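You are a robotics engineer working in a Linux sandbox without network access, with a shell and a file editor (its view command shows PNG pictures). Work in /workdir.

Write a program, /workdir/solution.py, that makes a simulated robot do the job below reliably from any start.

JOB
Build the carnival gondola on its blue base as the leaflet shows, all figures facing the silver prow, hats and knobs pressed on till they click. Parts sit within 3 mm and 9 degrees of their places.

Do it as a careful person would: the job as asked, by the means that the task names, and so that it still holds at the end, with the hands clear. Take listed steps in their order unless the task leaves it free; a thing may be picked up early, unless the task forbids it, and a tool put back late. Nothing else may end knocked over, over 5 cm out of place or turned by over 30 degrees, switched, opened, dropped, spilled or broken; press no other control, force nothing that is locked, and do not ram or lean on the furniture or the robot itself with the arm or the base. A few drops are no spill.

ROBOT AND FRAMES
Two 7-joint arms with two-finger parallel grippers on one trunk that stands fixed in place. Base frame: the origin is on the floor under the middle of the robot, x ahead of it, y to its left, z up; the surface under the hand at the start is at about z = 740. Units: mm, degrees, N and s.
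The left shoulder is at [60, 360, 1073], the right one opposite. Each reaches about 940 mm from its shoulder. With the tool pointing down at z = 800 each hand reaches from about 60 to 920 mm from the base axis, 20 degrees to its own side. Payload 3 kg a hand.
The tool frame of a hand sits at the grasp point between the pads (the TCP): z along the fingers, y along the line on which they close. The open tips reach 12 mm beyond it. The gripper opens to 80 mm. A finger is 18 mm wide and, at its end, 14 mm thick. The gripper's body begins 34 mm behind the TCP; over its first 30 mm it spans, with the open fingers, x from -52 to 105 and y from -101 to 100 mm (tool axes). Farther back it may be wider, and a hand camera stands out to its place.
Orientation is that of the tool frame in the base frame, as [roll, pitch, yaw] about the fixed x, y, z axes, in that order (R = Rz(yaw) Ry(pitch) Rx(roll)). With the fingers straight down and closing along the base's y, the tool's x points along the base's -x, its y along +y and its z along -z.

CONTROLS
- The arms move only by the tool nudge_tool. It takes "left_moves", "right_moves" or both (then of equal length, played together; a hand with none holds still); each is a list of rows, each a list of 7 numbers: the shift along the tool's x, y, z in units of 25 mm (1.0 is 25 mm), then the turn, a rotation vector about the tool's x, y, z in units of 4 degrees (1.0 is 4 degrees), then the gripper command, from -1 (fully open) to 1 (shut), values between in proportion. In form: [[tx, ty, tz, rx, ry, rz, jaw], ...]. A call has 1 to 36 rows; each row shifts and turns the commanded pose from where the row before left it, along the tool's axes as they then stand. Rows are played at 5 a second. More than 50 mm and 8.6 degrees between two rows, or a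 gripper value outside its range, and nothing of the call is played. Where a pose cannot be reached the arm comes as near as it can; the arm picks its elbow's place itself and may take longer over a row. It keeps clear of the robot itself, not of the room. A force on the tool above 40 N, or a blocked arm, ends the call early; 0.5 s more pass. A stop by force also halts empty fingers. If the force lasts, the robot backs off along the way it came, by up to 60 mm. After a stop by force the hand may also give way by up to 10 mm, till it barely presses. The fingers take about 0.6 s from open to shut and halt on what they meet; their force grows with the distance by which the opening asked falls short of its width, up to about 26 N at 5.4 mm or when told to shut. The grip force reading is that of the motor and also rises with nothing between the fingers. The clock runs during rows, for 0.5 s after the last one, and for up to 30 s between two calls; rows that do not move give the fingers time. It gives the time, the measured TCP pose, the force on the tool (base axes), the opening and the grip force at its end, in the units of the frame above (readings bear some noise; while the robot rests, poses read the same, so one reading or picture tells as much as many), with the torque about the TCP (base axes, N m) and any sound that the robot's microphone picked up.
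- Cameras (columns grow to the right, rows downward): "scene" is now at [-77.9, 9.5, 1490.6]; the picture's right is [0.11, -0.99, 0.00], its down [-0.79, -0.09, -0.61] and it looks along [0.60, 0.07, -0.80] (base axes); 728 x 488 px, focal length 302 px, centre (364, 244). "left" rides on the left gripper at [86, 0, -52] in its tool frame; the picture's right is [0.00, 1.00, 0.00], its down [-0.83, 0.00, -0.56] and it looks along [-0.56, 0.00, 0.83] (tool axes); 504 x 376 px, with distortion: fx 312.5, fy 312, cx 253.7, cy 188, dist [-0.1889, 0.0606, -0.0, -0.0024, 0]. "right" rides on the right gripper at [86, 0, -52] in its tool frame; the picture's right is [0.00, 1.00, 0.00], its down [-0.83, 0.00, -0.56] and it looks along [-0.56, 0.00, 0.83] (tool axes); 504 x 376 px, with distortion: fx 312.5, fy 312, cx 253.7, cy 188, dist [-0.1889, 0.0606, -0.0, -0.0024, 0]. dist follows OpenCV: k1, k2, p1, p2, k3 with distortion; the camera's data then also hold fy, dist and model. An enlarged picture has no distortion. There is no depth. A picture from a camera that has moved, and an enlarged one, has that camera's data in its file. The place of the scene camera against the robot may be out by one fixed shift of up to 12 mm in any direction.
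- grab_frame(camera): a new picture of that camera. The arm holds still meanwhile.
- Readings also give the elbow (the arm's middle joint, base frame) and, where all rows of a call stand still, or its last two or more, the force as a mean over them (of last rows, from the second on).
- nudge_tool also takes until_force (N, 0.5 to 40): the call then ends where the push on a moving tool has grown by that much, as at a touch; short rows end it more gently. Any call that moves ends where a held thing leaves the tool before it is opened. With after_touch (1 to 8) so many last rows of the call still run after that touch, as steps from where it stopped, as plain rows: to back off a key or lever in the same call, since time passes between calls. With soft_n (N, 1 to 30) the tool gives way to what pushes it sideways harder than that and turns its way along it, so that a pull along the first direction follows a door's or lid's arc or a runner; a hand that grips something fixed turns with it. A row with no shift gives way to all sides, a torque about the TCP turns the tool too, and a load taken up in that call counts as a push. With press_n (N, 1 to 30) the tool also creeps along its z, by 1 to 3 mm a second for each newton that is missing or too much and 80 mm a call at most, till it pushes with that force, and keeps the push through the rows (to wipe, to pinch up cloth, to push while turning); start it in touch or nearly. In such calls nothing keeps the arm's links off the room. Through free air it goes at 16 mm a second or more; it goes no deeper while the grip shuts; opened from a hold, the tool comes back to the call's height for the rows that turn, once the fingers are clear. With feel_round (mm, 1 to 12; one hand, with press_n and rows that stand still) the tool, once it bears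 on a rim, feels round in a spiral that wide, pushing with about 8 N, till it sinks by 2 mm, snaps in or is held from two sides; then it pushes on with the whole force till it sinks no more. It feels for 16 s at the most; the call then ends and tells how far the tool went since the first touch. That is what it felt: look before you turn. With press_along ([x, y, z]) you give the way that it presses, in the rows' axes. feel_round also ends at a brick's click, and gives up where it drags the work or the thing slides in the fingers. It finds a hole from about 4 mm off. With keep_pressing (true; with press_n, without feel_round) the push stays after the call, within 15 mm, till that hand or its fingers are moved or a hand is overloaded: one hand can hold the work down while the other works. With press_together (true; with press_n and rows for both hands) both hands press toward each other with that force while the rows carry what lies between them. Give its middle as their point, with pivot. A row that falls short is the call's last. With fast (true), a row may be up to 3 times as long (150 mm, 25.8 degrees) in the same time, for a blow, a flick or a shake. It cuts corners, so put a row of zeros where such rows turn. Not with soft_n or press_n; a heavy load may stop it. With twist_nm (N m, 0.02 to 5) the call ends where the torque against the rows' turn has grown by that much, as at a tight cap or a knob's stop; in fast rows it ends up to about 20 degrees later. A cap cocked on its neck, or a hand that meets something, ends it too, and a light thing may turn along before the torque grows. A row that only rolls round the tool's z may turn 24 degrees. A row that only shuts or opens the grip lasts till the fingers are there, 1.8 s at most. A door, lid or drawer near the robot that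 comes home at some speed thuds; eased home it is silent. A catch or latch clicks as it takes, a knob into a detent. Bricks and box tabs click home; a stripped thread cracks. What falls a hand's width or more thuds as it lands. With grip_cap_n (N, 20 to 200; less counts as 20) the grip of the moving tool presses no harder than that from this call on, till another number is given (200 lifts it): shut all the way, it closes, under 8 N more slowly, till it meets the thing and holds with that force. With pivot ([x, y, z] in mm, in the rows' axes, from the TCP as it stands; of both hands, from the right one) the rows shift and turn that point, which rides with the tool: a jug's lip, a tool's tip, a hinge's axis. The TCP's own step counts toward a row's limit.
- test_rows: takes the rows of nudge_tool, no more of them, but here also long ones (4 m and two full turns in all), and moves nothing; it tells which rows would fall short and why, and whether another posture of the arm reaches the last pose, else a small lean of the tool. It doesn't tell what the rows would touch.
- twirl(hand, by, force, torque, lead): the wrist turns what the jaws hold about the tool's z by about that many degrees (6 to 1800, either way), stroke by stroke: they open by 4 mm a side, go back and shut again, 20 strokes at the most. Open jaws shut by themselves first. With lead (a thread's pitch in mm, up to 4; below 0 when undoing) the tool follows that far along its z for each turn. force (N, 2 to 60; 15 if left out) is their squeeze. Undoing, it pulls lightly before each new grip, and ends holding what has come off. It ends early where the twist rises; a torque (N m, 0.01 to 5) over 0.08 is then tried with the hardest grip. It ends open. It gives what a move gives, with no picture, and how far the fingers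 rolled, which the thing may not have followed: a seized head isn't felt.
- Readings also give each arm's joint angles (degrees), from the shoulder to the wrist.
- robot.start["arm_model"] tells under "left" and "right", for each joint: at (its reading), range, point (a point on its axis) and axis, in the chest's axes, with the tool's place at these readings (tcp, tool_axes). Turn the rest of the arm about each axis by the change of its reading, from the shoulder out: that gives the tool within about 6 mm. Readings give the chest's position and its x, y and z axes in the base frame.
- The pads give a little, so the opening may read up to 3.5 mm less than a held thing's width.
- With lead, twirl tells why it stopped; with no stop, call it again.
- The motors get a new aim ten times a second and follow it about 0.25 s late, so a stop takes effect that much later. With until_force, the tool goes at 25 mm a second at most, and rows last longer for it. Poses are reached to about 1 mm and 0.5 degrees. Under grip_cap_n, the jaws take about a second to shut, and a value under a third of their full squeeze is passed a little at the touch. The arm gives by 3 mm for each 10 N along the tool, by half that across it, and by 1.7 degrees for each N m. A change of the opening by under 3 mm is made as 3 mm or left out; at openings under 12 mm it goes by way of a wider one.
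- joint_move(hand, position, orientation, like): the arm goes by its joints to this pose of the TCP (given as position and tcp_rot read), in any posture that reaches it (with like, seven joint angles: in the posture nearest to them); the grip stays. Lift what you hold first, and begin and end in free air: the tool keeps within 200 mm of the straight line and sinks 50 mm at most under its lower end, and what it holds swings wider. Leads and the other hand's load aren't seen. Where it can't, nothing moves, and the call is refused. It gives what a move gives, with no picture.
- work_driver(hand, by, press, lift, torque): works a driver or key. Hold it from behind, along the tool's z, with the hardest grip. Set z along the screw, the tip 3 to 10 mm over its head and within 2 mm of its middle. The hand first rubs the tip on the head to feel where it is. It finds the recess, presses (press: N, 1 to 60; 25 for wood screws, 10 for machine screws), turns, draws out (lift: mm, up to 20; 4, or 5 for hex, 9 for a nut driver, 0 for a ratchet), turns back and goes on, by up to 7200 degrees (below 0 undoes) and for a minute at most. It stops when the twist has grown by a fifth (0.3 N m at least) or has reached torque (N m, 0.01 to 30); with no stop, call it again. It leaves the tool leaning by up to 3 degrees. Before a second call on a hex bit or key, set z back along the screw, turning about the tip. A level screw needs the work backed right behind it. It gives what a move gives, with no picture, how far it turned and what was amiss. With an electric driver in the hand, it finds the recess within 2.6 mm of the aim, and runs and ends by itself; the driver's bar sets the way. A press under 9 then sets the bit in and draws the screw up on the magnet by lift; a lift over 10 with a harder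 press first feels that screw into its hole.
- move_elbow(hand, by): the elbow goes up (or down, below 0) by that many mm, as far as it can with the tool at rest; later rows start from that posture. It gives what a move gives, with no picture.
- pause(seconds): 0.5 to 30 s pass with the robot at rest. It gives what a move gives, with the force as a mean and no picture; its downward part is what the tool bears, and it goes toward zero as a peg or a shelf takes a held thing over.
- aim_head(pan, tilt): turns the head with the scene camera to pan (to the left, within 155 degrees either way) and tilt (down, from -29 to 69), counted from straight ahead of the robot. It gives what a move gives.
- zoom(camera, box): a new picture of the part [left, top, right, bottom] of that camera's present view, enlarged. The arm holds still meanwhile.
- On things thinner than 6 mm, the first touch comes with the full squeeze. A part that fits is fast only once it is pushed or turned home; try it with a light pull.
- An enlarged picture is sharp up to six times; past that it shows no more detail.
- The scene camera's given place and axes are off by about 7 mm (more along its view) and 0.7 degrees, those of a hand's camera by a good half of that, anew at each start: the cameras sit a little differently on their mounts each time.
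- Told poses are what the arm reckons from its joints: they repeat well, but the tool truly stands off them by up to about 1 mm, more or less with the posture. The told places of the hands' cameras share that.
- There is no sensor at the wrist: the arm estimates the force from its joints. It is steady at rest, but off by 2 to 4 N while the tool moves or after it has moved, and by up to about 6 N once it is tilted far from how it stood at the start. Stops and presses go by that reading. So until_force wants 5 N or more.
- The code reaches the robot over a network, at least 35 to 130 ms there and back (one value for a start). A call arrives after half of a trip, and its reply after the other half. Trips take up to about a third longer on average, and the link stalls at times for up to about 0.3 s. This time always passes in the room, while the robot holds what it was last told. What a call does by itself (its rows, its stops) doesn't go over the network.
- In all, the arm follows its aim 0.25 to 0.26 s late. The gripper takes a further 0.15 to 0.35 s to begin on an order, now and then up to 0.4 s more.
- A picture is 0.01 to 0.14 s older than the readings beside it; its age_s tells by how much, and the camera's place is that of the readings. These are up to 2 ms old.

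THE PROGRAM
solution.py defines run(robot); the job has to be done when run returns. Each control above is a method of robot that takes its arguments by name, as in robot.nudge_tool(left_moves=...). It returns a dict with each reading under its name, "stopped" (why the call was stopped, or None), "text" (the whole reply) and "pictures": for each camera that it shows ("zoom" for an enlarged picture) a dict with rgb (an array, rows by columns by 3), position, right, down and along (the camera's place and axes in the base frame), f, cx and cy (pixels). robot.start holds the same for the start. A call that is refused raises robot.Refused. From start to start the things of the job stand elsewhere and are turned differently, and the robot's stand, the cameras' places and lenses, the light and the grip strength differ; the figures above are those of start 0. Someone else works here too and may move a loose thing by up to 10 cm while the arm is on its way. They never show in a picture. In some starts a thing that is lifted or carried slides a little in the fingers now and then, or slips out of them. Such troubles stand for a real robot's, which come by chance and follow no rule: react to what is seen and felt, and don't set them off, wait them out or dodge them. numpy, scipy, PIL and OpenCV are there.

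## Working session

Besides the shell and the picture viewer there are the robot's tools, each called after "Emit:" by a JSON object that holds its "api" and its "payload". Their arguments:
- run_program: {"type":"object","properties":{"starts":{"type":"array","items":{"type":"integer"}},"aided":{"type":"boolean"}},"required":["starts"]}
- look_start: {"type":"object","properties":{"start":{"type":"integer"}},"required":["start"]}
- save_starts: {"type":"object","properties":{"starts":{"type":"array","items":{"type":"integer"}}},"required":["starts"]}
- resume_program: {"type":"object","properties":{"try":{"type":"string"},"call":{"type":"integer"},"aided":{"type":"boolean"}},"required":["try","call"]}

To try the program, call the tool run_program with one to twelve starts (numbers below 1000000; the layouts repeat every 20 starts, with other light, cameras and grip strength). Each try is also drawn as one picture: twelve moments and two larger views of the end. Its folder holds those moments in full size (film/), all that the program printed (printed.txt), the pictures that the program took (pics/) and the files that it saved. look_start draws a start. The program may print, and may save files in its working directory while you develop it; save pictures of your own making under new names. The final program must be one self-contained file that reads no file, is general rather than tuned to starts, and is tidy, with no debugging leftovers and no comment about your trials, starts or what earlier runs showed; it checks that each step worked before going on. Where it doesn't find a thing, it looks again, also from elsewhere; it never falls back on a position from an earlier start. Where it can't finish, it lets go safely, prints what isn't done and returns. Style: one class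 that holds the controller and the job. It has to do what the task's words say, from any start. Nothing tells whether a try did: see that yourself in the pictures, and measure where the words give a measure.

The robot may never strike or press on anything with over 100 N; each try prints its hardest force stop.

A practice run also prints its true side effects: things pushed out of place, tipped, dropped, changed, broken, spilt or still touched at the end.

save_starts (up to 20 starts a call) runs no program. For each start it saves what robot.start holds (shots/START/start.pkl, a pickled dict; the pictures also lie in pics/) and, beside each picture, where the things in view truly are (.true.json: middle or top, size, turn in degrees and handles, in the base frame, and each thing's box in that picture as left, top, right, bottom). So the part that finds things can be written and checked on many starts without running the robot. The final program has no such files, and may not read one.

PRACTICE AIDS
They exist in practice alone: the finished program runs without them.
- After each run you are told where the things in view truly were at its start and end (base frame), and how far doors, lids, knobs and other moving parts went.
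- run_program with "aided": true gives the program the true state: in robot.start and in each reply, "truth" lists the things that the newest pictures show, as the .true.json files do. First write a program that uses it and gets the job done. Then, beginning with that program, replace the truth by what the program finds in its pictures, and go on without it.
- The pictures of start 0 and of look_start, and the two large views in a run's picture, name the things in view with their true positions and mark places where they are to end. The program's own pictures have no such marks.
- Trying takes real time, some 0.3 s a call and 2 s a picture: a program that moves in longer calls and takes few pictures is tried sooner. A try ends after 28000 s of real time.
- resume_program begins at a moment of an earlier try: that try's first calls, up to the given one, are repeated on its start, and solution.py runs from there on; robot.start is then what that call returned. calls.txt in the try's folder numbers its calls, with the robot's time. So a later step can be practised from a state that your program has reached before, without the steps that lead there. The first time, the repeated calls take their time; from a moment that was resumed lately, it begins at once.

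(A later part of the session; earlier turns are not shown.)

```bash
cd /workdir && cat src/2_models.py src/4_arm.py
```

```text
# ------------------------------------------------------------------------------------------- parts


def ball(radius, z, low, high, paint):
    return lathe([(radius * np.cos(a), z + radius * np.sin(a)) for a in np.radians(np.linspace(low, high, 8))], paint)


def square_peg(low, x):
    return post([(6, 6, low), (6, 6, low + 8.5), (4, 4, low + 10)], "wood", x)


def round_peg(radius, low, high, x=0.0, y=0.0):
    return lathe([(radius, low), (radius, high - 1.5), (radius - 1, high)], "wood", x, y)


def tabbed(length, outline, paint):
    """A plate with a chamfered tab at its foot."""
    return (plate([(-length / 2, 1.5), (length / 2, 1.5)] + outline, 4, paint)
            + post([(length - 2, 2, 0), (length, 4, 1.49)], paint))


def base_shell():
    holes = [circle(5.75, 0, -35, 47), circle(5.75, 0, 40, 47), oblong(16.4, 4.5, 0, -140, -46)]
    return (block(350, 130, -16, 0, "water") + sum(map(opening, holes), [])
            + round_peg(3, 0, 8, -72, -8) + round_peg(4.5, 0, 8, 72, -8))


def board_shell():
    """The board with the strips that hold the base and with the holders, in the frame of the base."""
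    shell = block(820, 320, -27, -16, "wood", 0, -75)
    for side in (-1, 1):
        shell += block(120, 10, -16, -10, "wood", 0, 71 * side) + block(10, 80, -16, -10, "wood", 181 * side)
    return shell + sum((block(38, 22, -16, 1, "wood", x, y) for x, y in HOLDERS.values()), [])


def hull_shell():
    stations = [0, 30, 60, 88, 110, 128, 141, 150]
    beams = [24.9, 24.6, 22.9, 19.4, 15.1, 10.4, 6.2, 2.9]
    decks = [24, 24.2, 25.6, 28.7, 32.5, 36.6, 40.2, 43]
    keels = [0, 0, 0, 0, 4.7, 13.8, 22.9, 30.5]

    def section(x, floor=None):
        beam, deck, keel = (np.interp(abs(x), stations, values) for values in (beams, decks, keels))
        well = 17 if abs(x) < 55 else 0.6 * beam
        side = [(0.72 * beam, keel), (beam + 0.55, deck - 1), (beam, deck), (well, deck), (well, floor or deck)]
        return [(x, y, z) for y, z in side] + [(x, -y, z) for y, z in side[::-1]]

    def mouth(length, width, x):
        return opening([(u, v, np.interp(abs(u), stations, decks)) for u, v, _ in oblong(length, width, 0, x)])

    def paint(point):
        return "trim" if abs(point[1]) > np.interp(abs(point[0]), stations, beams) + 0.1 else "black"

    ends = [52] + stations[2:]
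    sections = ([section(-x) for x in ends[::-1]] + [section(x, 8) for x in (-52, -30, 0, 30, 52)]
                + [section(x) for x in ends])
    return (loft(sections, paint) + mouth(14.5, 4.5, -119) + mouth(14.5, 4.5, 119) + mouth(6.6, 6.6, 85)
            + block(24, 24, 24, 31, "red", -80) + square_peg(31, -80) + block(4, 34, 8, 14, "black", -19)
            + cap(oblong(69, 34, 8.02, 17.5), "red") + square_peg(8, 28))


def comb_shell():
    teeth = [(x, z + 5 * k) for k in range(6) for x, z in ((9, 22), (19, 22.6), (19, 25), (9, 25))]
    return tabbed(14, [(7, 14), *teeth, (10, 53), (24, 55), (25, 64), (19, 72), (8, 76), (-2, 74), (-6, 68), (0, 63),
                       (1, 56), (0, 47), (-8, 46), (-8, 43.5), (0, 42), (-1, 26), (-7, 14)], "silver")


def curl_shell():
    def spoke(degrees):
        return np.array([np.cos(np.radians(degrees)), np.sin(np.radians(degrees))])

    def spiral(degrees, out):
        share = (180 - degrees) / 270
        return [1.5, 43.9] + (11.05 - 2.55 * share - 1.25 * share ** 2 + out) * spoke(degrees)

    turns = np.linspace(160, -80, 13)
    return tabbed(14, [(7, 14), (1.25, 22.8), (-6.9, 43.8), *(spiral(a, -2.87) for a in turns),
                       *(spiral(-80, 0) + 2.87 * spoke(a) for a in (145, 190, 235)),
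                       *(spiral(a, 2.87) for a in turns[::-1]), (-12.5, 43), (-5.55, 24.8), (-7, 14)], "gold")


def oar_shell():
    return tabbed(16, [(8, 13), (9, 13), (21, 35.2), (60.3, 81.1), (60.6, 83.8), (58.6, 86), (55.7, 85), (17.7, 40.6),
                       (16.6, 40.6), (-9, 13), (-8, 13)], "oak")


def seat_shell():
    return (post([(28, 31.3, 0), (30, 33.3, 1.3), (30, 33.3, 12)], "red") + square_peg(12, 3)
            + block(5.7, 32.9, 12, 40.2, "red", -12.2) + block(5.8, 33.4, 40.2, 42.7, "gold", -12.2))


def lantern_shell():
    return (post([(4, 4, 0), (6, 6, 1.5), (6, 6, 27)], "gold")
            + lathe([(6.8, 27), (6.8, 28.3), (6.5, 28.3), (6.5, 40.2), (7.45, 40.2), (7.45, 41.8), (1.3, 47.6)], "gold"))


def figure_shell(dress, stripes, mask, crown):
    def band(low, high, start, end, paint):
        rings = [[apply(shift(z=37) @ turn(z=a) @ turn(y=-rise), [radius, 0, 0])
                  for radius, way in ((8.9, 1), (8.4, -1)) for a in np.linspace(start, end, 11)[::way]]
                 for rise in np.linspace(low, high, 1 + round((high - low) / 16))]
        return loft(rings, paint)

    marks = [13 + 4 * k + step for k in range(4) for step in (0, 1.85)] if stripes else []
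    heights, radii = [0, 1, 12, 24, 27.9, 30], [9.3, 10, 10, 8.8, 7.3, 4.5]
    shell = lathe([(np.interp(z, heights, radii), z) for z in sorted(heights + marks)],
                  lambda point: stripes if np.searchsorted(marks, point[2]) % 2 else dress)
    for y in (-3.25, 3.25):
        shell += placed(shift(0, y, 38.4) @ turn(y=90), loft([circle(1, z, sides=8) for z in (7.4, 8.5)], "black"))
    return (shell + ball(8.55, 37, -60, 61, "skin") + band(-38, 50.3, 80, 280, "hair")
            + (band(-9.5, 26.6, -70, 70, mask) if mask else []) + crown)


def straw_hat_shell():
    return lathe([(13, 0), (13, 1.5), (7.5, 1.5), (7.5, 4.85), (7.5, 9.3), (6.9, 10)],
                 lambda point: "red" if 2 < point[2] < 4.85 else "straw") + socket(circle(3.3, 0))


def black_hat_shell():
    brim = [apply(turn(z=corner) @ shift(13.4) @ turn(z=a), [2.4, 0, 0])
            for corner in (0, 120, 240) for a in (-60, -20, 20, 60)]
    return (loft([brim, brim + 5 * UP], "black") + lathe([(6.45, 5), (6.45, 8.9), (4.95, 10.9)], "black")
            + socket(circle(3.3, 0)))


def pole_shell(paint):
    return (lathe([(4.5, 0), (5.5, 1.5), (5.5, 14), (5.5, 104.5)], lambda point: paint if 15 < point[2] < 104 else "white")
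            + round_peg(2.2, 104.5, 110))


def knob_shell():
    return (lathe([(5.95, 0), (6.95, 1), (6.95, 9), (5.5, 12.4), (2.5, 15), (0.6, 17.9)], "gold")
            + socket(circle(3.3, 0)))


def finger_shell():
    """One finger, with its pad on the plane y = 0."""
    def sections(rows):
        return [oblong(2 * half, outer - inner, z, 0, (inner + outer) / 2) for half, inner, outer, z in rows]

    return (loft(sections([(8.8, -0.05, 9.39, -5.02), (8.61, -0.05, 9.48, 10.28)]), "black")
            + loft(sections([(10.48, 17.39, 25.11, -22), (8.8, 7.76, 15.43, -5.02), (8.8, 9.4, 14.34, -5.01),
                             (8.61, 9.49, 14.26, 10.28)]), "white")
            + loft(sections([(8.5, 0, 14, 10.3), (6.5, 0, 14, 12)]), "plain")
            + loft(sections([(10.5, 17.4, 26, -34), (10.5, 17.4, 26, -22.1)]), "plain"))


def palm_shell():
    """The gripper's body with its camera and the wrist's last link."""
    return (block(40, 202, -100, -34, "plain") + block(62, 64, -107, -88, "plain")
            + block(26, 32, -80, -45, "plain", -39) + block(60, 14, -95, -64, "plain", 55)
            + placed(shift(92.5, 0, -64.5) @ turn(y=-34), block(25, 25, -12.5, 12.5, "plain"))
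            + lathe([(46, -200), (46, -107)], "plain") + block(50, 190, -145, -105, "plain"))


def surroundings_shell():
    """Room that the arms leave to the wall and to other people's work beyond the holders."""
    return (block(2000, 60, -27, 700, "plain", 0, 490) + block(600, 260, -27, 75, "plain", 625, 338)
            + block(220, 230, -27, 20, "plain", 550, 95) + block(300, 500, -27, 70, "plain", 810, -40))


def leaflet_shell():
    """The stand, and on it the sheet with its drawing from above."""
    sheet = cap(oblong(298, 420, 1, 149), "white") + cap(oblong(52, 137, 2, 48, -126.5), "water")
    return plate([(0, 0), (193, 0), (143, 265), (141, 265)], 420, "plain") + placed(turn(y=-62), sheet)


def grip(point, width, ways, lean, slack=6.0, cost=0.0):
    """Where the middle of the pads goes on a part and how thick it is there. The fingers close level, in one
    of these ways (degrees about z; None for any); the tool may lean so far about that line and sit so much higher."""
    return Record(point=point, width=width, ways=ways, lean=lean, slack=slack, cost=cost)


def kit():
    """The parts in the leaflet's order, each with its seat on its parent, the depth to which it goes in
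    and the number of turns about z that look the same."""
    def part(name, shell, parent, seat, depth, symmetry, grips, clicks=False, usual=0.7):
        return Record(name=name, mesh=mesh(shell), pose=None, parent=parent, seat=shift(*seat), depth=depth,
                      symmetry=symmetry, grips=grips, clicks=clicks, usual=usual, measured=False, done=False)

    across, along = (0, 180), (90, 270)
    beam = [grip((x, 0, 19), 50, across, 15, 3, abs(x) / 10) for x in (0, -15, 15, -30, 30)]
    shaft = [grip((x, 0, z), 4, across, 60, 4, x / 40) for x, z in ((7, 24), (27, 49), (38, 61), (49, 73))]
    backrest = [grip((-12.2, 0, 33), 5.7, along, 90, 4), grip((-12.2, 0, 31), 33, across, 90, 4, 0.3),
                grip((-7, 0, 31), 33, across, 90, 7, 1.0)]
    head = [grip((0, 0, 37), 17, None, 90, 4)]
    stem = [grip((0, 0, 85), 11, None, 90, 9)]
    drum = [grip((0, 0, 5.5), 14, None, 90, 7.5)]
    brim = [grip(apply(turn(z=way), (3.3, 0, 9)), 25, (way + 90, way + 270), 0, 3) for way in (0, 120, 240)]
    spike, bun = round_peg(2.2, 44.5, 49.8), ball(3.96, 46.05, -25, 85, "hair")
    return [
        part("hull", hull_shell(), "base", (0, -8, 0), 8, 1, beam, usual=0.52),
        part("curl", curl_shell(), "hull", (-119, 0, 22), 14, 1, [grip((0.5, 0, 46), 4, across, 45)]),
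        part("comb", comb_shell(), "hull", (119, 0, 22), 14, 1, [grip((7, 0, 56), 4, across, 45)]),
        part("seat", seat_shell(), "hull", (-36.5, 0, 8), 17, 1, backrest),
        part("lantern", lantern_shell(), "hull", (85, 0, 17), 12, 4, [grip((0, 0, 35), 14, None, 90, 7)]),
        part("gondolier", figure_shell("white", "red", None, spike), "hull", (-80, 0, 31), 10, 1, head),
        part("lady", figure_shell("pink", None, "gold", bun), "seat", (3, 0, 12), 10, 1, head),
        part("gentleman", figure_shell("purple", None, "white", spike), "hull", (28, 0, 8), 10, 1, head),
        part("straw hat", straw_hat_shell(), "gondolier", (0, 0, 44), 6, ROUND,
             [grip((0, 0, 11), 15, None, 0, 3.5)], True),
        part("black hat", black_hat_shell(), "gentleman", (0, 0, 44), 6, 3,
             brim, True),
        part("oar", oar_shell(), "base", (-140, -46, -12), 12, 1, shaft),
        part("red pole", pole_shell("red stripes"), "base", (-35, 47, -12.5), 12.5, ROUND, stem, usual=0.57),
        part("blue pole", pole_shell("blue stripes"), "base", (40, 47, -12.5), 12.5, ROUND, stem, usual=0.57),
        part("first knob", knob_shell(), "red pole", (0, 0, 104.5), 5.5, ROUND, drum, True),
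        part("second knob", knob_shell(), "blue pole", (0, 0, 104.5), 5.5, ROUND, drum, True),
    ]


ROUND = 24
HOLDERS = {"curl": (240, -10), "comb": (240, 50), "oar": (232, -70), "lantern": (300, 50), "red pole": (345, 0),
           "blue pole": (345, -65)}
FINGER, PALM = mesh(finger_shell(), 3), mesh(palm_shell(), 10)


# -------------------------------------------------------------------------------------------- arms
# These functions take many poses, or many rows of joint angles, at once.

DOWN = np.diag([-1.0, 1.0, -1.0, 1.0])
MOUNT = frame(np.array([[0, 1, 0], [-0.8271, 0, -0.56205], [-0.56205, 0, 0.8271]]).T, (86.4, 0, -52.1))


def make_arm(model, chest):
    axes = unit(model["axis"]) @ chest[:3, :3].T
    skews = np.cross(np.eye(3), axes[:, None])
    tool = chest @ frame(Rotation.from_matrix(np.transpose(model["tool_axes"])).as_matrix(), model["tcp"])
    return Record(zero=np.radians(model["at"]), limits=np.radians(model["range"]), axes=axes, skews=skews,
                  squares=skews @ skews, points=apply(chest, model["point"]), tool=tool)


def times(matrices, vectors):
    return (matrices @ vectors[..., None])[..., 0]


def forward(arm, joints):
    """The tool's poses, and a point on each joint's axis with its direction."""
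    change = (joints - arm.zero)[..., None, None]
    links = np.tile(np.eye(4), (len(joints), 7, 1, 1))
    links[..., :3, :3] += np.sin(change) * arm.skews + (1 - np.cos(change)) * arm.squares
    links[..., :3, 3] = arm.points - times(links[..., :3, :3], arm.points)
    for k in range(1, 7):
        links[:, k] = links[:, k - 1] @ links[:, k]
    turns = links[..., :3, :3]
    return links[:, 6] @ arm.tool, times(turns, arm.points) + links[..., :3, 3], times(turns, arm.axes)


def strain(arm, joints):
    """How far each joint is from where it is at ease: upper arm unrolled, all well inside their ranges."""
    low, high = arm.limits.T
    return 4 * (joints - np.clip(joints, low + 0.4, high - 0.4)) + joints * [0, 0, 1, 0, 0.15, 0, 0]


def postures(arm, poses, joints=None):
    """Joint angles that reach the poses with the elbow up, and how awkward they are (infinite if out of reach)."""
    poses = np.asarray(poses)
    low, high = arm.limits.T + [[0.1], [-0.1]]
    low[3] = np.radians(36)

    def miss(tools):
        turns = Rotation.from_matrix(poses[:, :3, :3] @ tools[:, :3, :3].swapaxes(1, 2)).as_rotvec()
        return np.c_[(poses[:, :3, 3] - tools[:, :3, 3]) / 300, turns]

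    ease = 0.3 if joints is None else 0.0
    if joints is None:
        wrists = poses[:, :3, 3] - 200 * poses[:, :3, 2] - arm.points[0]
        joints = np.tile([0, 0.2, 0, 2.0, 0, 0.95, -0.8], (len(poses), 1))
        joints[:, 0] = np.arctan2(wrists[:, 1], wrists[:, 0]) * np.sign(arm.axes[0, 2])
        tools, _, axes = forward(arm, joints)
        joints[:, 6] += (miss(tools)[:, 3:] * axes[:, 6]).sum(1)
    for step in range(28):
        joints = np.clip(joints, low, high)
        tools, points, axes = forward(arm, joints)
        error = miss(tools)
        slopes = np.concatenate([np.cross(axes, tools[:, None, :3, 3] - points) / 300, axes], 2)
        change = -strain(arm, joints) * ease * (step < 18)
        rest = error - times(slopes.swapaxes(1, 2), change)
        change += (slopes @ np.linalg.solve(slopes.swapaxes(1, 2) @ slopes + 1e-3 * np.eye(6), rest[..., None]))[..., 0]
        joints = joints + change / np.maximum(1.0, np.abs(change).max(1, keepdims=True) / 0.5)
    awkward = (strain(arm, joints) ** 2).sum(1) + 0.04 * (joints[:, 6] - arm.limits[6].mean()) ** 2
    awkward += 6 * np.maximum(1.0 - joints[:, 3], 0) ** 2 + 2 * np.maximum(0.3 - joints[:, 5], 0) ** 2
    return joints, np.where((np.abs(error).max(1) < 2e-3) & (np.abs(joints[:, 2]) < 1.1), awkward, np.inf)


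def arm_balls(arm, joints):
    """Centres and radii of balls that enclose the arm and, last of all, the hand."""
    tools, points, axes = forward(arm, joints)
    shoulder, upper, elbow, wrist, flange = points[:, [0, 2, 3, 4, 6]].swapaxes(0, 1)
    back, outward, up = np.sign(arm.points[0, 1]) * axes[:, 4:].swapaxes(0, 1)
    balls = [(shoulder, 100), ((shoulder + upper) / 2, 80), (upper, 90), (elbow, 105), (wrist + 270 * back, 70),
             (wrist + 180 * back - 15 * outward, 75), (wrist + 90 * back - 65 * outward, 65), (wrist, 60),
             (wrist - 75 * outward, 65), (flange + 150 * up, 58), (flange + 95 * up, 60)]
    for x, y, z, radius in ((0, 40, -130, 58), (0, -40, -130, 58), (0, 0, -65, 58), (0, 68, -67, 50),
                            (0, -68, -67, 50), (85, 0, -66, 32), (0, 36, -12, 36), (0, -36, -12, 36)):
        balls.append((tools[:, :3] @ [x, y, z, 1.0], radius))
    return np.stack([centre for centre, _ in balls], 1), np.array([radius for _, radius in balls])


def arm_gaps(arm, joints, other_arm, other_joints):
    """The room that each posture leaves to the other arm."""
    centres, radii = arm_balls(arm, joints)
    others, other_radii = arm_balls(other_arm, other_joints[None])
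    return (np.linalg.norm(centres[:, :, None] - others, axis=3) - radii[:, None] - other_radii).min((1, 2))


# --------------------------------------------------------------------------------------- clearance
# A relief gives the height of things over each square mm of the table. What lies above it is clear,
# and so is the way straight up from there.

RELIEF_CORNER, RELIEF_SIZE = np.array([0, -800]), np.array([1200, 1600])


def relief_patch(body):
    """The corner and the heights of the relief of one body."""
    triangles = apply(body.pose, body.mesh.corners)[body.mesh.faces]
    normals = body.mesh.normals @ body.pose[:3, :3].T
    corner = np.floor(triangles[..., :2].min((0, 1))).astype(int) - 32
    heights = np.zeros(np.ceil(triangles[..., :2].max((0, 1))).astype(int) + 33 - corner, np.float32)
    for triangle, normal in zip(triangles - [*corner, 0], normals):
        if normal[2] > 0.02:
            cells = np.round(triangle[:, :2]).astype(np.int32)
            low, high = cells.min(0), cells.max(0) + 1
            inside = cv2.fillConvexPoly(np.zeros(high - low, np.uint8), (cells - low)[:, ::-1], 1)
            x, y = np.ogrid[low[0]:high[0], low[1]:high[1]]
            z = (normal @ triangle[0] - normal[0] * x - normal[1] * y) / normal[2]
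            window = heights[low[0]:high[0], low[1]:high[1]]
            window[:] = np.maximum(window, inside * z.clip(triangle[:, 2].min(), triangle[:, 2].max()))
    return corner, heights


def relief(bodies, margin, floor):
    """The relief of the bodies over a floor, each widened by a margin."""
    heights = np.full(RELIEF_SIZE, floor, np.float32)
    disc = (np.hypot(*np.mgrid[-margin:margin + 1, -margin:margin + 1]) < margin + 0.3).astype(np.uint8)
    for body in bodies:
        if getattr(body, "patch_pose", None) is not body.pose:
            body.patch_corner, bare = relief_patch(body)
            body.patch_pose, body.patches = body.pose, {0: bare}
        if margin not in body.patches:
            body.patches[margin] = cv2.dilate(body.patches[0], disc)
        patch, start = body.patches[margin], body.patch_corner - RELIEF_CORNER
        low, high = np.maximum(start, 0), np.minimum(start + patch.shape, RELIEF_SIZE)
        if np.all(high > low):
            window = heights[tuple(map(slice, low, high))]
            np.maximum(window, patch[tuple(map(slice, low - start, high - start))], out=window)
    return heights


def height_at(heights, points):
    x, y = (np.clip((points[..., k] - (RELIEF_CORNER[k] - 0.5)).astype(np.int32), 0, RELIEF_SIZE[k] - 1) for k in (0, 1))
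    return heights[x, y]


def sunk(heights, poses, points):
    """How deep the points, taken to each of the poses, dip into a relief; below 0 they are clear by so much."""
    clouds = (apply(pose, points) for pose in poses)
    return np.array([(height_at(heights, cloud) - cloud[:, 2]).max() for cloud in clouds])


def arm_sunk(heights, arm, joints):
    centres, radii = arm_balls(arm, joints)
    spokes = np.r_[circle(0.8, -0.6, sides=8), [-UP]]
    cloud = centres[:, 3:11, None] + radii[3:11, None, None] * spokes
    return (height_at(heights, cloud) - cloud[..., 2]).max((1, 2))


def probes(shape, spacing):
    """Points along the sharp edges of a mesh and over its faces."""
    edges = shape.corners[shape.edges[shape.sharp]]
    along = [np.linspace(a, b, 2 + int(np.linalg.norm(b - a) / spacing)) for a, b in edges]
    return np.unique(np.vstack([shape.skin, shape.corners, *along]).round(1), axis=0)


def finger_poses(width):
    return [turn(z=side) @ shift(y=width / 2) for side in (0, 180)]


@functools.lru_cache
def finger_probes(width):
    return np.vstack([apply(pose, FINGER_PROBES) for pose in finger_poses(width)])


FINGER_PROBES, PALM_PROBES = probes(FINGER, 2.5), probes(PALM, 7)
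```

```bash
cd /workdir && cat src/3_vision.py src/3b_search.py
```

```text
# ------------------------------------------------------------------------------------------ vision
# A view is a picture with its camera. A body is a mesh with a pose.

TONES = np.array([[1 / 3, 1 / 3, 1 / 3], [1.0, -1.0, 0.0], [0.4, 0.4, -0.8]])  # brightness, redness, yellowness


def make_view(rgb, camera, f, centre, scene=(), **more):
    """scene lists the bodies that may hide things in this view."""
    tones = cv2.transform(cv2.GaussianBlur(rgb.astype(np.float32), (0, 0), 0.8), TONES)
    grain = np.median(np.linalg.norm(tones[::4, 2:] - tones[::4, :-2], axis=2)) / 2
    return Record(rgb=rgb, tones=tones, grain=grain, camera=camera, f=f, centre=centre, size=np.array(rgb.shape[1::-1]),
                  scene=scene, **more)


def told_camera(picture):
    axes = np.transpose([picture["right"], picture["down"], picture["along"]])
    return frame(Rotation.from_matrix(axes).as_matrix(), picture["position"])


def body_at(body, pose):
    return Record(name=body.name, mesh=body.mesh, pose=pose)


def middle_of(body):
    return apply(body.pose, body.mesh.middle)


def around(body, margin):
    """Points that enclose a body with a margin."""
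    return (apply(body.pose, body.mesh.corners)[:, None] + margin * np.r_[np.eye(3), -np.eye(3)]).reshape(-1, 3)


def project(view, points):
    local = apply(inv(view.camera), points)
    return local[..., :2] / np.maximum(local[..., 2:], 1.0) * view.f + view.centre


def in_picture(view, pixels, border=3):
    return np.all((pixels > border) & (pixels < view.size - 1 - border), axis=-1)


def on_level(view, pixels, z):
    """Where the rays through these pixels meet the level z."""
    flat = (np.asarray(pixels, float) - view.centre) / view.f
    rays = np.concatenate([flat, np.ones_like(flat[..., :1])], -1) @ view.camera[:3, :3].T
    return view.camera[:3, 3] + rays * (z - view.camera[2, 3]) / rays[..., 2:]


def hidden(eye, points, bodies, depth=0.7):
    """Which of the points lie behind one of the bodies, as seen from the eye."""
    covered = np.zeros(len(points), bool)
    if not len(points):
        return covered
    ahead = unit(points.mean(0) - eye)
    across = unit(np.cross(ahead, [0.36, 0.8, 0.48]))
    axes = np.array([across, np.cross(ahead, across), ahead]).T
    local = (points - eye) @ axes
    spots = local[:, :2] / local[:, 2:]
    rays, reach = unit(local), np.linalg.norm(local, axis=1)
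    for body in bodies:
        middle = (apply(body.pose, body.mesh.middle) - eye) @ axes
        nearest = rays * np.clip(rays @ middle, 0, reach)[:, None]
        asked = np.flatnonzero(~covered & (np.linalg.norm(nearest - middle, axis=1) < body.mesh.radius))
        if not len(asked):
            continue
        corners = (apply(body.pose, body.mesh.corners) - eye) @ axes
        nearness = 1 / np.maximum(corners[:, 2], 1.0)
        flat, nearness = (corners[:, :2] * nearness[:, None])[body.mesh.faces], nearness[body.mesh.faces]
        area = cross2(flat[:, 1] - flat[:, 0], flat[:, 2] - flat[:, 0])
        front = (area < -1e-12) & (nearness.max(1) < 1)
        flat, nearness, area = flat[front], nearness[front], area[front]
        low, high, (x, y) = flat.min(1), flat.max(1), spots[asked].T[:, :, None]
        point, face = np.nonzero((x > low[:, 0]) & (x < high[:, 0]) & (y > low[:, 1]) & (y < high[:, 1]))
        point = asked[point]
        spokes = flat[face] - spots[point, None]
        shares = cross2(np.roll(spokes, -1, 1), np.roll(spokes, -2, 1)) / area[face, None]
        before = (shares * nearness[face]).sum(1) * (local[point, 2] - depth) > 1
        covered[point[before & (shares > 1e-4).all(1)]] = True
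    return covered


def scene_with(scene, body):
    return [body] + [other for other in scene if other.name != body.name and other.pose is not None]


def outline(view, body, count):
    """Points on the edges of a body that the view should show, their pixels and the edges' normals there."""
    shape, eye = body.mesh, view.camera[:3, 3]
    sight = unit(apply(inv(body.pose), eye) - shape.corners[shape.faces[:, 0]])
    one, other = ((shape.normals * sight).sum(1) > 0)[shape.sides.T]
    drawn = np.all(shape.paints[shape.sides] != "plain", axis=1)
    ends = apply(body.pose, shape.corners[shape.edges[drawn & ((one != other) | (shape.sharp & one))]])
    spans = ends[:, 1] - ends[:, 0]
    lengths = np.linalg.norm(np.cross(spans, unit(ends.mean(1) - eye)), axis=1) + 1e-9
    pixel = max(np.linalg.norm(middle_of(body) - eye) - shape.radius / 2, 80) / view.f
    marks = np.arange(pixel / 2, lengths.sum(), max(2 * pixel, lengths.sum() / 20000))
    edge = np.searchsorted(np.cumsum(lengths), marks)
    points = ends[edge, 1] - spans[edge] * ((np.cumsum(lengths)[edge] - marks) / lengths[edge])[:, None]
    keep = np.flatnonzero(in_picture(view, project(view, points)))
    keep = keep[np.linspace(0, len(keep) - 1, min(count, len(keep))).astype(int)]
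    keep = keep[~hidden(eye, points[keep], scene_with(view.scene, body))]
    pixels = project(view, points[keep])
    tangents = unit(project(view, points[keep] + unit(spans[edge[keep]])) - pixels)
    return points[keep], pixels, tangents[:, ::-1] * [1, -1]


def nearest_edges(view, pixels, normals, reach):
    """How far along each normal the picture has an edge (pixels), and how clear it is (0 to 1)."""
    steps = np.arange(-np.ceil(reach) - 2, np.ceil(reach) + 2.5)
    tangents = normals[:, ::-1] * [1, -1]
    strips = []
    for side in (-3, -1.5, 0, 1.5, 3):
        at = ((pixels + side * tangents)[:, None] + steps[:, None] * normals[:, None]).astype(np.float32)
        strips.append(cv2.remap(view.tones, at, None, cv2.INTER_LINEAR, borderMode=cv2.BORDER_REPLICATE))
    profile = np.mean(strips, 0)
    slope = np.linalg.norm(profile[:, 2:] - profile[:, :-2], axis=2) / 2
    askew = np.linalg.norm(strips[3] - strips[1], axis=2)[:, 2:-2] / 3
    before, here, after = slope[:, :-2], slope[:, 1:-1], slope[:, 2:]
    strength = np.maximum(here - askew - 0.5 * view.grain, 0) * ((here >= before) & (here > after))
    clear = strength / (strength + 0.01 * (profile[:, 2:-2, 0] + 24))
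    offsets = steps[2:-2] + np.clip(0.5 * (before - after) / np.minimum(before - 2 * here + after, -1e-9), -0.5, 0.5)
    best = np.argmax(clear * np.exp(-(offsets / reach) ** 2), axis=1)
    rows = np.arange(len(best))
    return offsets[rows, best], clear[rows, best]


def scale_at(view, point):
    """Pixels for each mm."""
    return view.f / apply(inv(view.camera), point)[..., 2]


def edge_equations(view, body, centre, reach):
    """Linear equations for the twist of a body about a centre that lays its edges on the picture's."""
    points, pixels, normals = outline(view, body, 400)
    if len(points) < 4:
        return np.zeros((0, 6)), np.zeros(0), np.zeros(0), 1.0
    scales = scale_at(view, points)
    reach = max(reach * np.median(scales), 1.6)
    offsets, clear = nearest_edges(view, pixels, normals, reach)
    radial = ((pixels - view.centre) * normals).sum(1) / view.f
    pull = np.c_[normals, -radial] @ view.camera[:3, :3].T * scales[:, None]
    return np.c_[pull, np.cross(points - centre, pull)], offsets, clear, reach


def leeway(mm, degrees):
    """The expected error of a pose, along and about the base axes."""
    return np.r_[np.broadcast_to(mm, 3), np.radians(np.broadcast_to(degrees, 3))]


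def fit(views, loose, stands=(), landmarks=lambda view: [], reaches=(2.0, 1.2, 0.7, 0.4, 0.25, 0.25)):
    """Moves bodies and cameras till the meshes lie on the edges in the views.

    loose lists (body, leeway). stands lists (views, leeway) for views whose cameras may move as one.
    landmarks gives the bodies in a view whose poses are sure. Edges are looked for within the reaches (mm).
    """
    bodies = [body for body, _ in loose]
    centre = middle_of((bodies + landmarks(views[0]))[0])
    slots = {id(view): len(loose) + k for k, (group, _) in enumerate(stands) for view in group}
    prior = np.concatenate([slack for _, slack in [*loose, *stands]]) ** -2.0
    sights = [(view, k, body) for view in views for k, body in enumerate(bodies + landmarks(view))]
    moved = np.zeros(len(prior))
    for reach in reaches:
        rows, offsets, trust, widths = [], [], [], []
        for view, k, body in sights:
            slopes, offset, clear, width = edge_equations(view, body, centre, reach)
            row = np.zeros((len(offset), len(prior) // 6, 6))
            if k < len(loose):
                row[:, k] = slopes
            if id(view) in slots:
                row[:, slots[id(view)]] = -slopes
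            rows.append(row.reshape(len(offset), len(prior)))
            offsets.append(offset)
            trust.append(clear ** 2)
            widths.append(np.full(len(offset), width))
        rows, offsets, trust, widths = map(np.concatenate, (rows, offsets, trust, widths))
        step = np.zeros(len(prior))
        for narrowing in (1.0, 0.8, 0.6, 0.5, 0.5):
            weights = 0.5 * trust / (1 + ((offsets - rows @ step) / (narrowing * widths)) ** 2) ** 2
            information = rows.T @ (rows * weights[:, None]) + np.diag(prior)
            step = np.linalg.solve(information, rows.T @ (weights * offsets) - prior * moved)
        moved += step
        for (body, _), twist in zip(loose, step.reshape(-1, 6)):
            body.pose = twisted(body.pose, twist, centre)
        for view in views:
            if id(view) in slots:
                view.camera = twisted(view.camera, step.reshape(-1, 6)[slots[id(view)]], centre)


# ------------------------------------------------------------------------------------------ search

# The least and the most hue (degrees), saturation and value that each paint shows.
PAINTS = {
    "black": ((-180, 0.00, 0), (180, 0.30, 58)), "white": ((-180, 0.00, 80), (180, 0.22, 255)),
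    "gold": ((32, 0.62, 60), (50, 1.00, 255)), "silver": ((-180, 0.00, 70), (180, 0.42, 255)),
    "red": ((-6, 0.55, 35), (10, 1.00, 255)), "blue": ((-145, 0.55, 35), (-125, 1.00, 255)),
    "pink": ((-26, 0.48, 50), (-10, 0.75, 255)), "purple": ((-105, 0.38, 25), (-70, 0.85, 255)),
    "skin": ((20, 0.22, 90), (38, 0.45, 255)), "hair": ((0, 0.20, 20), (32, 0.55, 68)),
    "straw": ((39, 0.36, 90), (52, 0.58, 255)), "oak": ((28, 0.53, 50), (37, 0.75, 255)),
    "water": ((-164, 0.45, 50), (-148, 0.90, 255)),
}
STRIPES = {"red stripes": "red", "blue stripes": "blue"}


def paint_map(rgb, paint):
    """How well each pixel goes with a paint, from 0 to 1."""
    if paint in STRIPES:
        return np.maximum(paint_map(rgb, STRIPES[paint]), 0.7 * paint_map(rgb, "white"))
    colours = cv2.cvtColor(rgb.astype(np.float32), cv2.COLOR_RGB2HSV)
    colours[..., 0] = (colours[..., 0] + 180) % 360 - 180
    off = (colours - colours.clip(*np.float32(PAINTS[paint]))) / np.float32([6, 0.09, 18])
    return np.exp(-(off ** 2).sum(-1))


def paints_of(body):
    return sorted(set(body.mesh.paints) & {*PAINTS, *STRIPES})


def paint_spots(view, body, count):
    """Pixels where the view should show the body's paints, and these paints."""
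    shape, eye = body.mesh, view.camera[:3, 3]
    faces, spots = shape.skin_faces[:4 * count], shape.skin[:4 * count]
    facing = (shape.normals[faces] * unit(apply(inv(body.pose), eye) - spots)).sum(1) > 0.35
    keep = np.flatnonzero(facing & np.isin(shape.paints[faces], [*PAINTS, *STRIPES]))[:count]
    points = apply(body.pose, spots[keep])
    seen = in_picture(view, project(view, points)) & ~hidden(eye, points, scene_with(view.scene, body), 0.2)
    return project(view, points[seen]), shape.paints[faces[keep[seen]]]


def shrunk(view, middle, radius, density):
    """The part of a view round a point, with no more than so many pixels for each mm."""
    factor = min(1.0, density / scale_at(view, middle))
    corners = project(view, middle + radius * np.array(list(itertools.product((-1, 1), repeat=3))))
    low = corners.min(0).clip(0, view.size - 12 / factor).clip(0).astype(int)
    high = np.maximum(corners.max(0), low + 12 / factor).astype(int)
    rgb = cv2.resize(view.rgb[low[1]:high[1], low[0]:high[0]], None, fx=factor, fy=factor, interpolation=cv2.INTER_AREA)
    eye = view.camera[:3, 3]
    near = [body for body in view.scene if body.pose is not None and np.linalg.norm(
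        np.cross(middle_of(body) - eye, unit(middle - eye))) < body.mesh.radius + radius]
    return make_view(rgb, view.camera, view.f * factor, (view.centre - low + 0.5) * factor - 0.5, near)


def edge_maps(view):
    """How clear an edge there is at or beside each pixel, for eight directions."""
    across, down = cv2.Sobel(view.tones, -1, 1, 0) / 8, cv2.Sobel(view.tones, -1, 0, 1) / 8
    slopes = np.array([np.linalg.norm(across * np.cos(a) + down * np.sin(a), axis=2)
                       for a in np.arange(8, dtype=np.float32) * np.pi / 8])
    strength = np.maximum(slopes - np.roll(slopes, 4, 0) - 0.5 * view.grain, 0)
    return strength / (strength + 0.04 * (view.tones[..., 0] + 24))


def best(scored):
    return max(scored, key=lambda entry: entry[0])


def grid(step, *reaches):
    """Offsets along the three axes, up to the reaches either way."""
    steps = [step * np.arange(-(reach // step), reach // step + 1) for reach in reaches]
    return np.stack(np.meshgrid(*steps), -1).reshape(-1, 3)


def density_for(body):
    """The pixels for each mm at which a body is searched for."""
    return max(20 / body.mesh.radius, 0.9 if body.mesh.radius < 100 else 0.35)


def seek(views, body, poses, offsets, density):
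    """Shifts each pose by the offset with which the body best matches the views. Returns (score, pose), best first."""
    middles = np.array([apply(pose, body.mesh.middle) for pose in poses])
    middle = middles.mean(0)
    radius = body.mesh.radius + np.abs(middles - middle).max() + np.abs(offsets).max()
    paints = paints_of(body)
    scores = np.zeros((len(poses), len(offsets)), np.float32)
    for view in views:
        view = shrunk(view, middle, radius, density)
        layers = np.array([*edge_maps(view), *(paint_map(view.rgb, paint) for paint in paints)], np.float32)
        moves = (project(view, middle + offsets) - project(view, middle)).round().astype(int)
        border = np.abs(moves).max()
        layers = np.pad(layers, [(0, 0), (border, border), (border, border)])
        strides = [1, layers.shape[2]]
        moves, move_of = np.unique(moves @ strides, return_inverse=True)

        def response(pixels, layer):
            cells = (pixels.round().astype(int) + border) @ strides + layer * layers[0].size
            return layers.take(cells[:, None] + moves).sum(0) / (len(cells) + 6)

        for k, pose in enumerate(poses):
            _, pixels, normals = outline(view, body_at(body, pose), 110)
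            edges = response(pixels, np.round(np.arctan2(normals[:, 1], normals[:, 0]) * 8 / np.pi).astype(int) % 8)
            pixels, names = paint_spots(view, body_at(body, pose), 70)
            scores[k] += np.sqrt(edges * response(pixels, 8 + np.searchsorted(paints, names)))[move_of]
    best = scores.max(1) / len(views)
    return [(best[k], shift(*offsets[scores[k].argmax()]) @ poses[k]) for k in np.argsort(-best)]


def edge_match(view, body):
    """The share of the body's edges that the view shows where they should be."""
    points, pixels, normals = outline(view, body, 500)
    if not len(points):
        return 0.0
    tolerance = max(1.0, 0.3 * np.median(scale_at(view, points)))
    offsets, clear = nearest_edges(view, pixels, normals, 1.5 * tolerance)
    return (clear * np.exp(-(offsets / tolerance) ** 2)).sum() / (len(points) + 10)


def paint_match(view, body):
    pixels, names = paint_spots(view, body, 200)
    colours = view.rgb[tuple(pixels.round().astype(int).T[::-1])]
    return sum(paint_map(colours[None, names == paint], paint).sum() for paint in set(names)) / (len(names) + 4)


def likeness(views, part, pose):
    """How well the views show a body where it is thought to be; 1 is what is usual for it."""
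    body = body_at(part, pose)
    return np.mean([edge_match(view, body) * paint_match(view, body) ** 0.4 for view in views]) / part.usual


def distinct(directions, degrees, symmetry):
    """Thins out directions in the frame of a part that looks the same after so many turns about z."""
    turns = np.array([turn(z=360 * k / symmetry)[:3, :3] for k in range(symmetry)])
    kept, taken = [], np.zeros((0, 3))
    for direction in directions:
        if np.all(taken @ direction < np.cos(np.radians(degrees))):
            kept.append(direction)
            taken = np.r_[taken, turns @ direction]
    return kept


def resting_sides(part):
    """The directions in a part that can point down while it lies on a table."""
    hull, weight = ConvexHull(part.mesh.corners), part.mesh.skin.mean(0)
    normals, heights = hull.equations[:, :3], -hull.equations @ np.r_[weight, 1]
    feet = np.c_[weight + normals * heights[:, None], np.ones(len(heights))]
    stable = np.flatnonzero((feet @ hull.equations.T).max(1) < 0.05)
    return distinct([-UP, *normals[stable[np.argsort(heights[stable])]]], 50, part.symmetry)


def all_sides(part):
    levels, turns = np.linspace(-1, 1, 600), 2.4 * np.arange(600)
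    rims = np.sqrt(1 - levels ** 2)
    return distinct(np.c_[rims * np.cos(turns), rims * np.sin(turns), levels], 21, part.symmetry)


def attitudes(part, middle, sides, density):
    """Poses about a middle with each of the sides down, turned about the vertical in steps of a few pixels."""
    step = np.degrees(4.5 / (part.mesh.radius * density))
    poses = []
    for side in sides:
        laid = frame(Rotation.align_vectors([-UP], [side])[0].as_matrix()) @ shift(*-part.mesh.middle)
        ways = np.arange(0, 360 / part.symmetry if abs(side[2]) > 0.999 else 360, step)
        poses += [shift(*middle) @ turn(z=way) @ laid for way in ways]
    return poses


def spins(part, pose):
    """The poses in which a part looks the same."""
    return [pose @ turn(z=360 * k / part.symmetry) for k in range(part.symmetry)]


def offset_from(part, pose, goal):
    """How far a part's pose is from a goal, in mm at its middle and in degrees."""
    middle = shift(*part.mesh.middle * ([1, 1, 1] if part.symmetry == 1 else UP))
    mm, degrees = min((gap(same @ middle, goal @ middle) for same in spins(part, pose)), key=lambda pair: pair[1])
    return mm, angle(pose[:3, 2], goal[:3, 2]) if part.symmetry == ROUND else degrees


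def fitted(views, part, ranked, count):
    """Fits the first few of the ranked poses that differ. Returns (likeness, pose) for each."""
    tried, found = [], []
    for _, pose in ranked:
        if len(tried) < count and all(np.any(np.greater(offset_from(part, pose, other), (5, 22))) for other in tried):
            tried.append(pose)
            guess, own = body_at(part, pose), [copy.copy(view) for view in views]
            stands = [([view], STAND) for view in own if len(own) > 1]
            fit(own, [(guess, leeway(4, 12))], stands, reaches=np.geomspace(2.5 / density_for(part), 0.25, 9))
            found.append((likeness(own, part, guess.pose), guess.pose))
    return found


def above_ground(part, pose, ground):
    """The share of a part that is not sunk in a relief; what plugs into a hole does not count."""
    points = apply(pose, part.mesh.skin[part.mesh.skin[:, 2] >= part.depth * (part.name in HOLDERS)])
    return np.mean(points[:, 2] > height_at(ground, points) - 1.8)


def landed(part, pose, ground):
    """The pose set right on a relief, if it is so near to it that the part must rest there."""
    depth = sunk(ground, [pose], np.r_[part.mesh.corners, part.mesh.skin])[0]
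    return shift(z=depth * (abs(depth) < 4)) @ pose


def spun(views, part, pose):
    """Likenesses and poses for the turns of a part about its own axis that go best with the views."""
    fine = density_for(part)
    poses = [pose @ turn(z=way) for way in range(0, 360 // part.symmetry, 6) if part.symmetry != ROUND]
    return fitted(views, part, seek(views, part, poses, grid(0.6 / fine, *[0.7 / fine] * 3), 2 * fine), 3) if poses else []


def recognise(views, part, reach, ground):
    """The likeness and the pose of a part that is within reach of where it is thought to be, however it lies."""
    middle, fine = middle_of(part), density_for(part)
    coarse = [shrunk(view, middle, part.mesh.radius + reach, fine) for view in views]
    found = []

    def keep(scored):
        """Of poses that match alike, the one that explains more edges is worth more."""
        for score, pose in scored:
            score *= above_ground(part, pose, ground) ** 3
            edges = sum(len(outline(view, body_at(part, pose), 2000)[0]) for view in coarse)
            found.append((score * edges ** 0.4, score, pose))

    def try_out(poses, density, count):
        keep(fitted(views, part, seek(views, part, poses, grid(1.2 / density, reach, reach, reach), density), count))

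    try_out([part.pose], fine, 1)
    for side in resting_sides(part):
        try_out(attitudes(part, middle, [side], fine), fine, 2)
        if best(found)[1] > CLEARLY + 0.1:
            break
    if best(found)[1] < CLEARLY:
        density = np.sqrt(fine * 8 / part.mesh.radius)
        try_out(attitudes(part, middle, all_sides(part), density), density, 5)
    keep(spun(views, part, best(found)[2]))
    _, score, pose = best(found)
    return score, landed(part, pose, ground)


def silhouette(view, *bodies):
    mask = np.zeros(view.size[::-1], np.uint8)
    for body in bodies:
        triangles = apply(body.pose, body.mesh.corners)[body.mesh.faces]
        ahead = apply(inv(view.camera), triangles)[..., 2].min(1) > 30
        for triangle in project(view, triangles[ahead]):
            cv2.fillConvexPoly(mask, triangle.round().astype(np.int32), 1)
    return mask


def sightings(view, part, free):
    """The places round which the free pixels of a view have most of a part's paints and of edges."""
    names, amounts = np.unique(part.mesh.paints[part.mesh.skin_faces], return_counts=True)
    blur = 0.3 * part.mesh.radius * scale_at(view, on_level(view, view.size / 2, TABLE))

    def share(layer):
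        return cv2.GaussianBlur(np.float32(layer * free), (0, 0), blur)

    signs = share(edge_maps(view).max(0) ** 2)
    for name, amount in zip(names, amounts / amounts.sum()):
        if name in paints_of(part):
            signs *= (0.02 + share(paint_map(view.rgb, STRIPES.get(name, name)))) ** amount
    for _ in range(5):
        _, strength, _, pixel = cv2.minMaxLoc(signs)
        cv2.circle(signs, pixel, int(3.5 * blur), 0, -1)
        if strength > 0.002:
            yield on_level(view, pixel, TABLE + 25)


def grounded(view, body, ground):
    """The body's pose, moved along the line of sight till it rests on a relief."""
    middle = middle_of(body)
    moves = np.arange(-80, 80)[:, None] * unit(middle - view.camera[:3, 3])
    lowest = apply(body.pose, body.mesh.corners)[:, 2].min()
    return shift(*moves[np.argmax(lowest + moves[:, 2] < height_at(ground, middle + moves))]) @ body.pose


def resting_at(view, part, place, ground):
    """Likenesses and poses of a part that rests about where a view shows a place."""
    density, reach = density_for(part), 4 + 0.4 * part.mesh.radius
    poses = attitudes(part, place, resting_sides(part), density)
    ranked = seek([view], part, poses, grid(1 / density, reach, reach, 0), density)
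    return [(score, grounded(view, body_at(part, pose), ground)) for score, pose in fitted([view], part, ranked, 3)]


def blue_slab(view):
    """The pose of the blue patch that is most like the base in size, but for a half turn."""
    mask = cv2.morphologyEx(np.uint8(paint_map(view.rgb, "water") > 0.4), cv2.MORPH_CLOSE, np.ones((3, 3)))
    slabs = [cv2.minAreaRect(on_level(view, pixels[:, 0], TABLE + 27)[:, :2].astype(np.float32))
             for pixels in cv2.findContours(mask, cv2.RETR_EXTERNAL, cv2.CHAIN_APPROX_SIMPLE)[0]]
    slabs = [(abs(max(size) - 350) + abs(min(size) - 130), *centre, way + 90 * (size[0] < size[1]))
             for centre, size, way in slabs]
    misfit, x, y, way = min(slabs, default=(np.inf, 0, 0, 0))
    return shift(x, y, TABLE + 27) @ turn(z=way) if misfit < 70 else None


TABLE = 740.0
STAND = leeway(0.9, 0.1)
CLEARLY, FAIRLY, FAINTLY = 0.8, 0.6, 0.42
```

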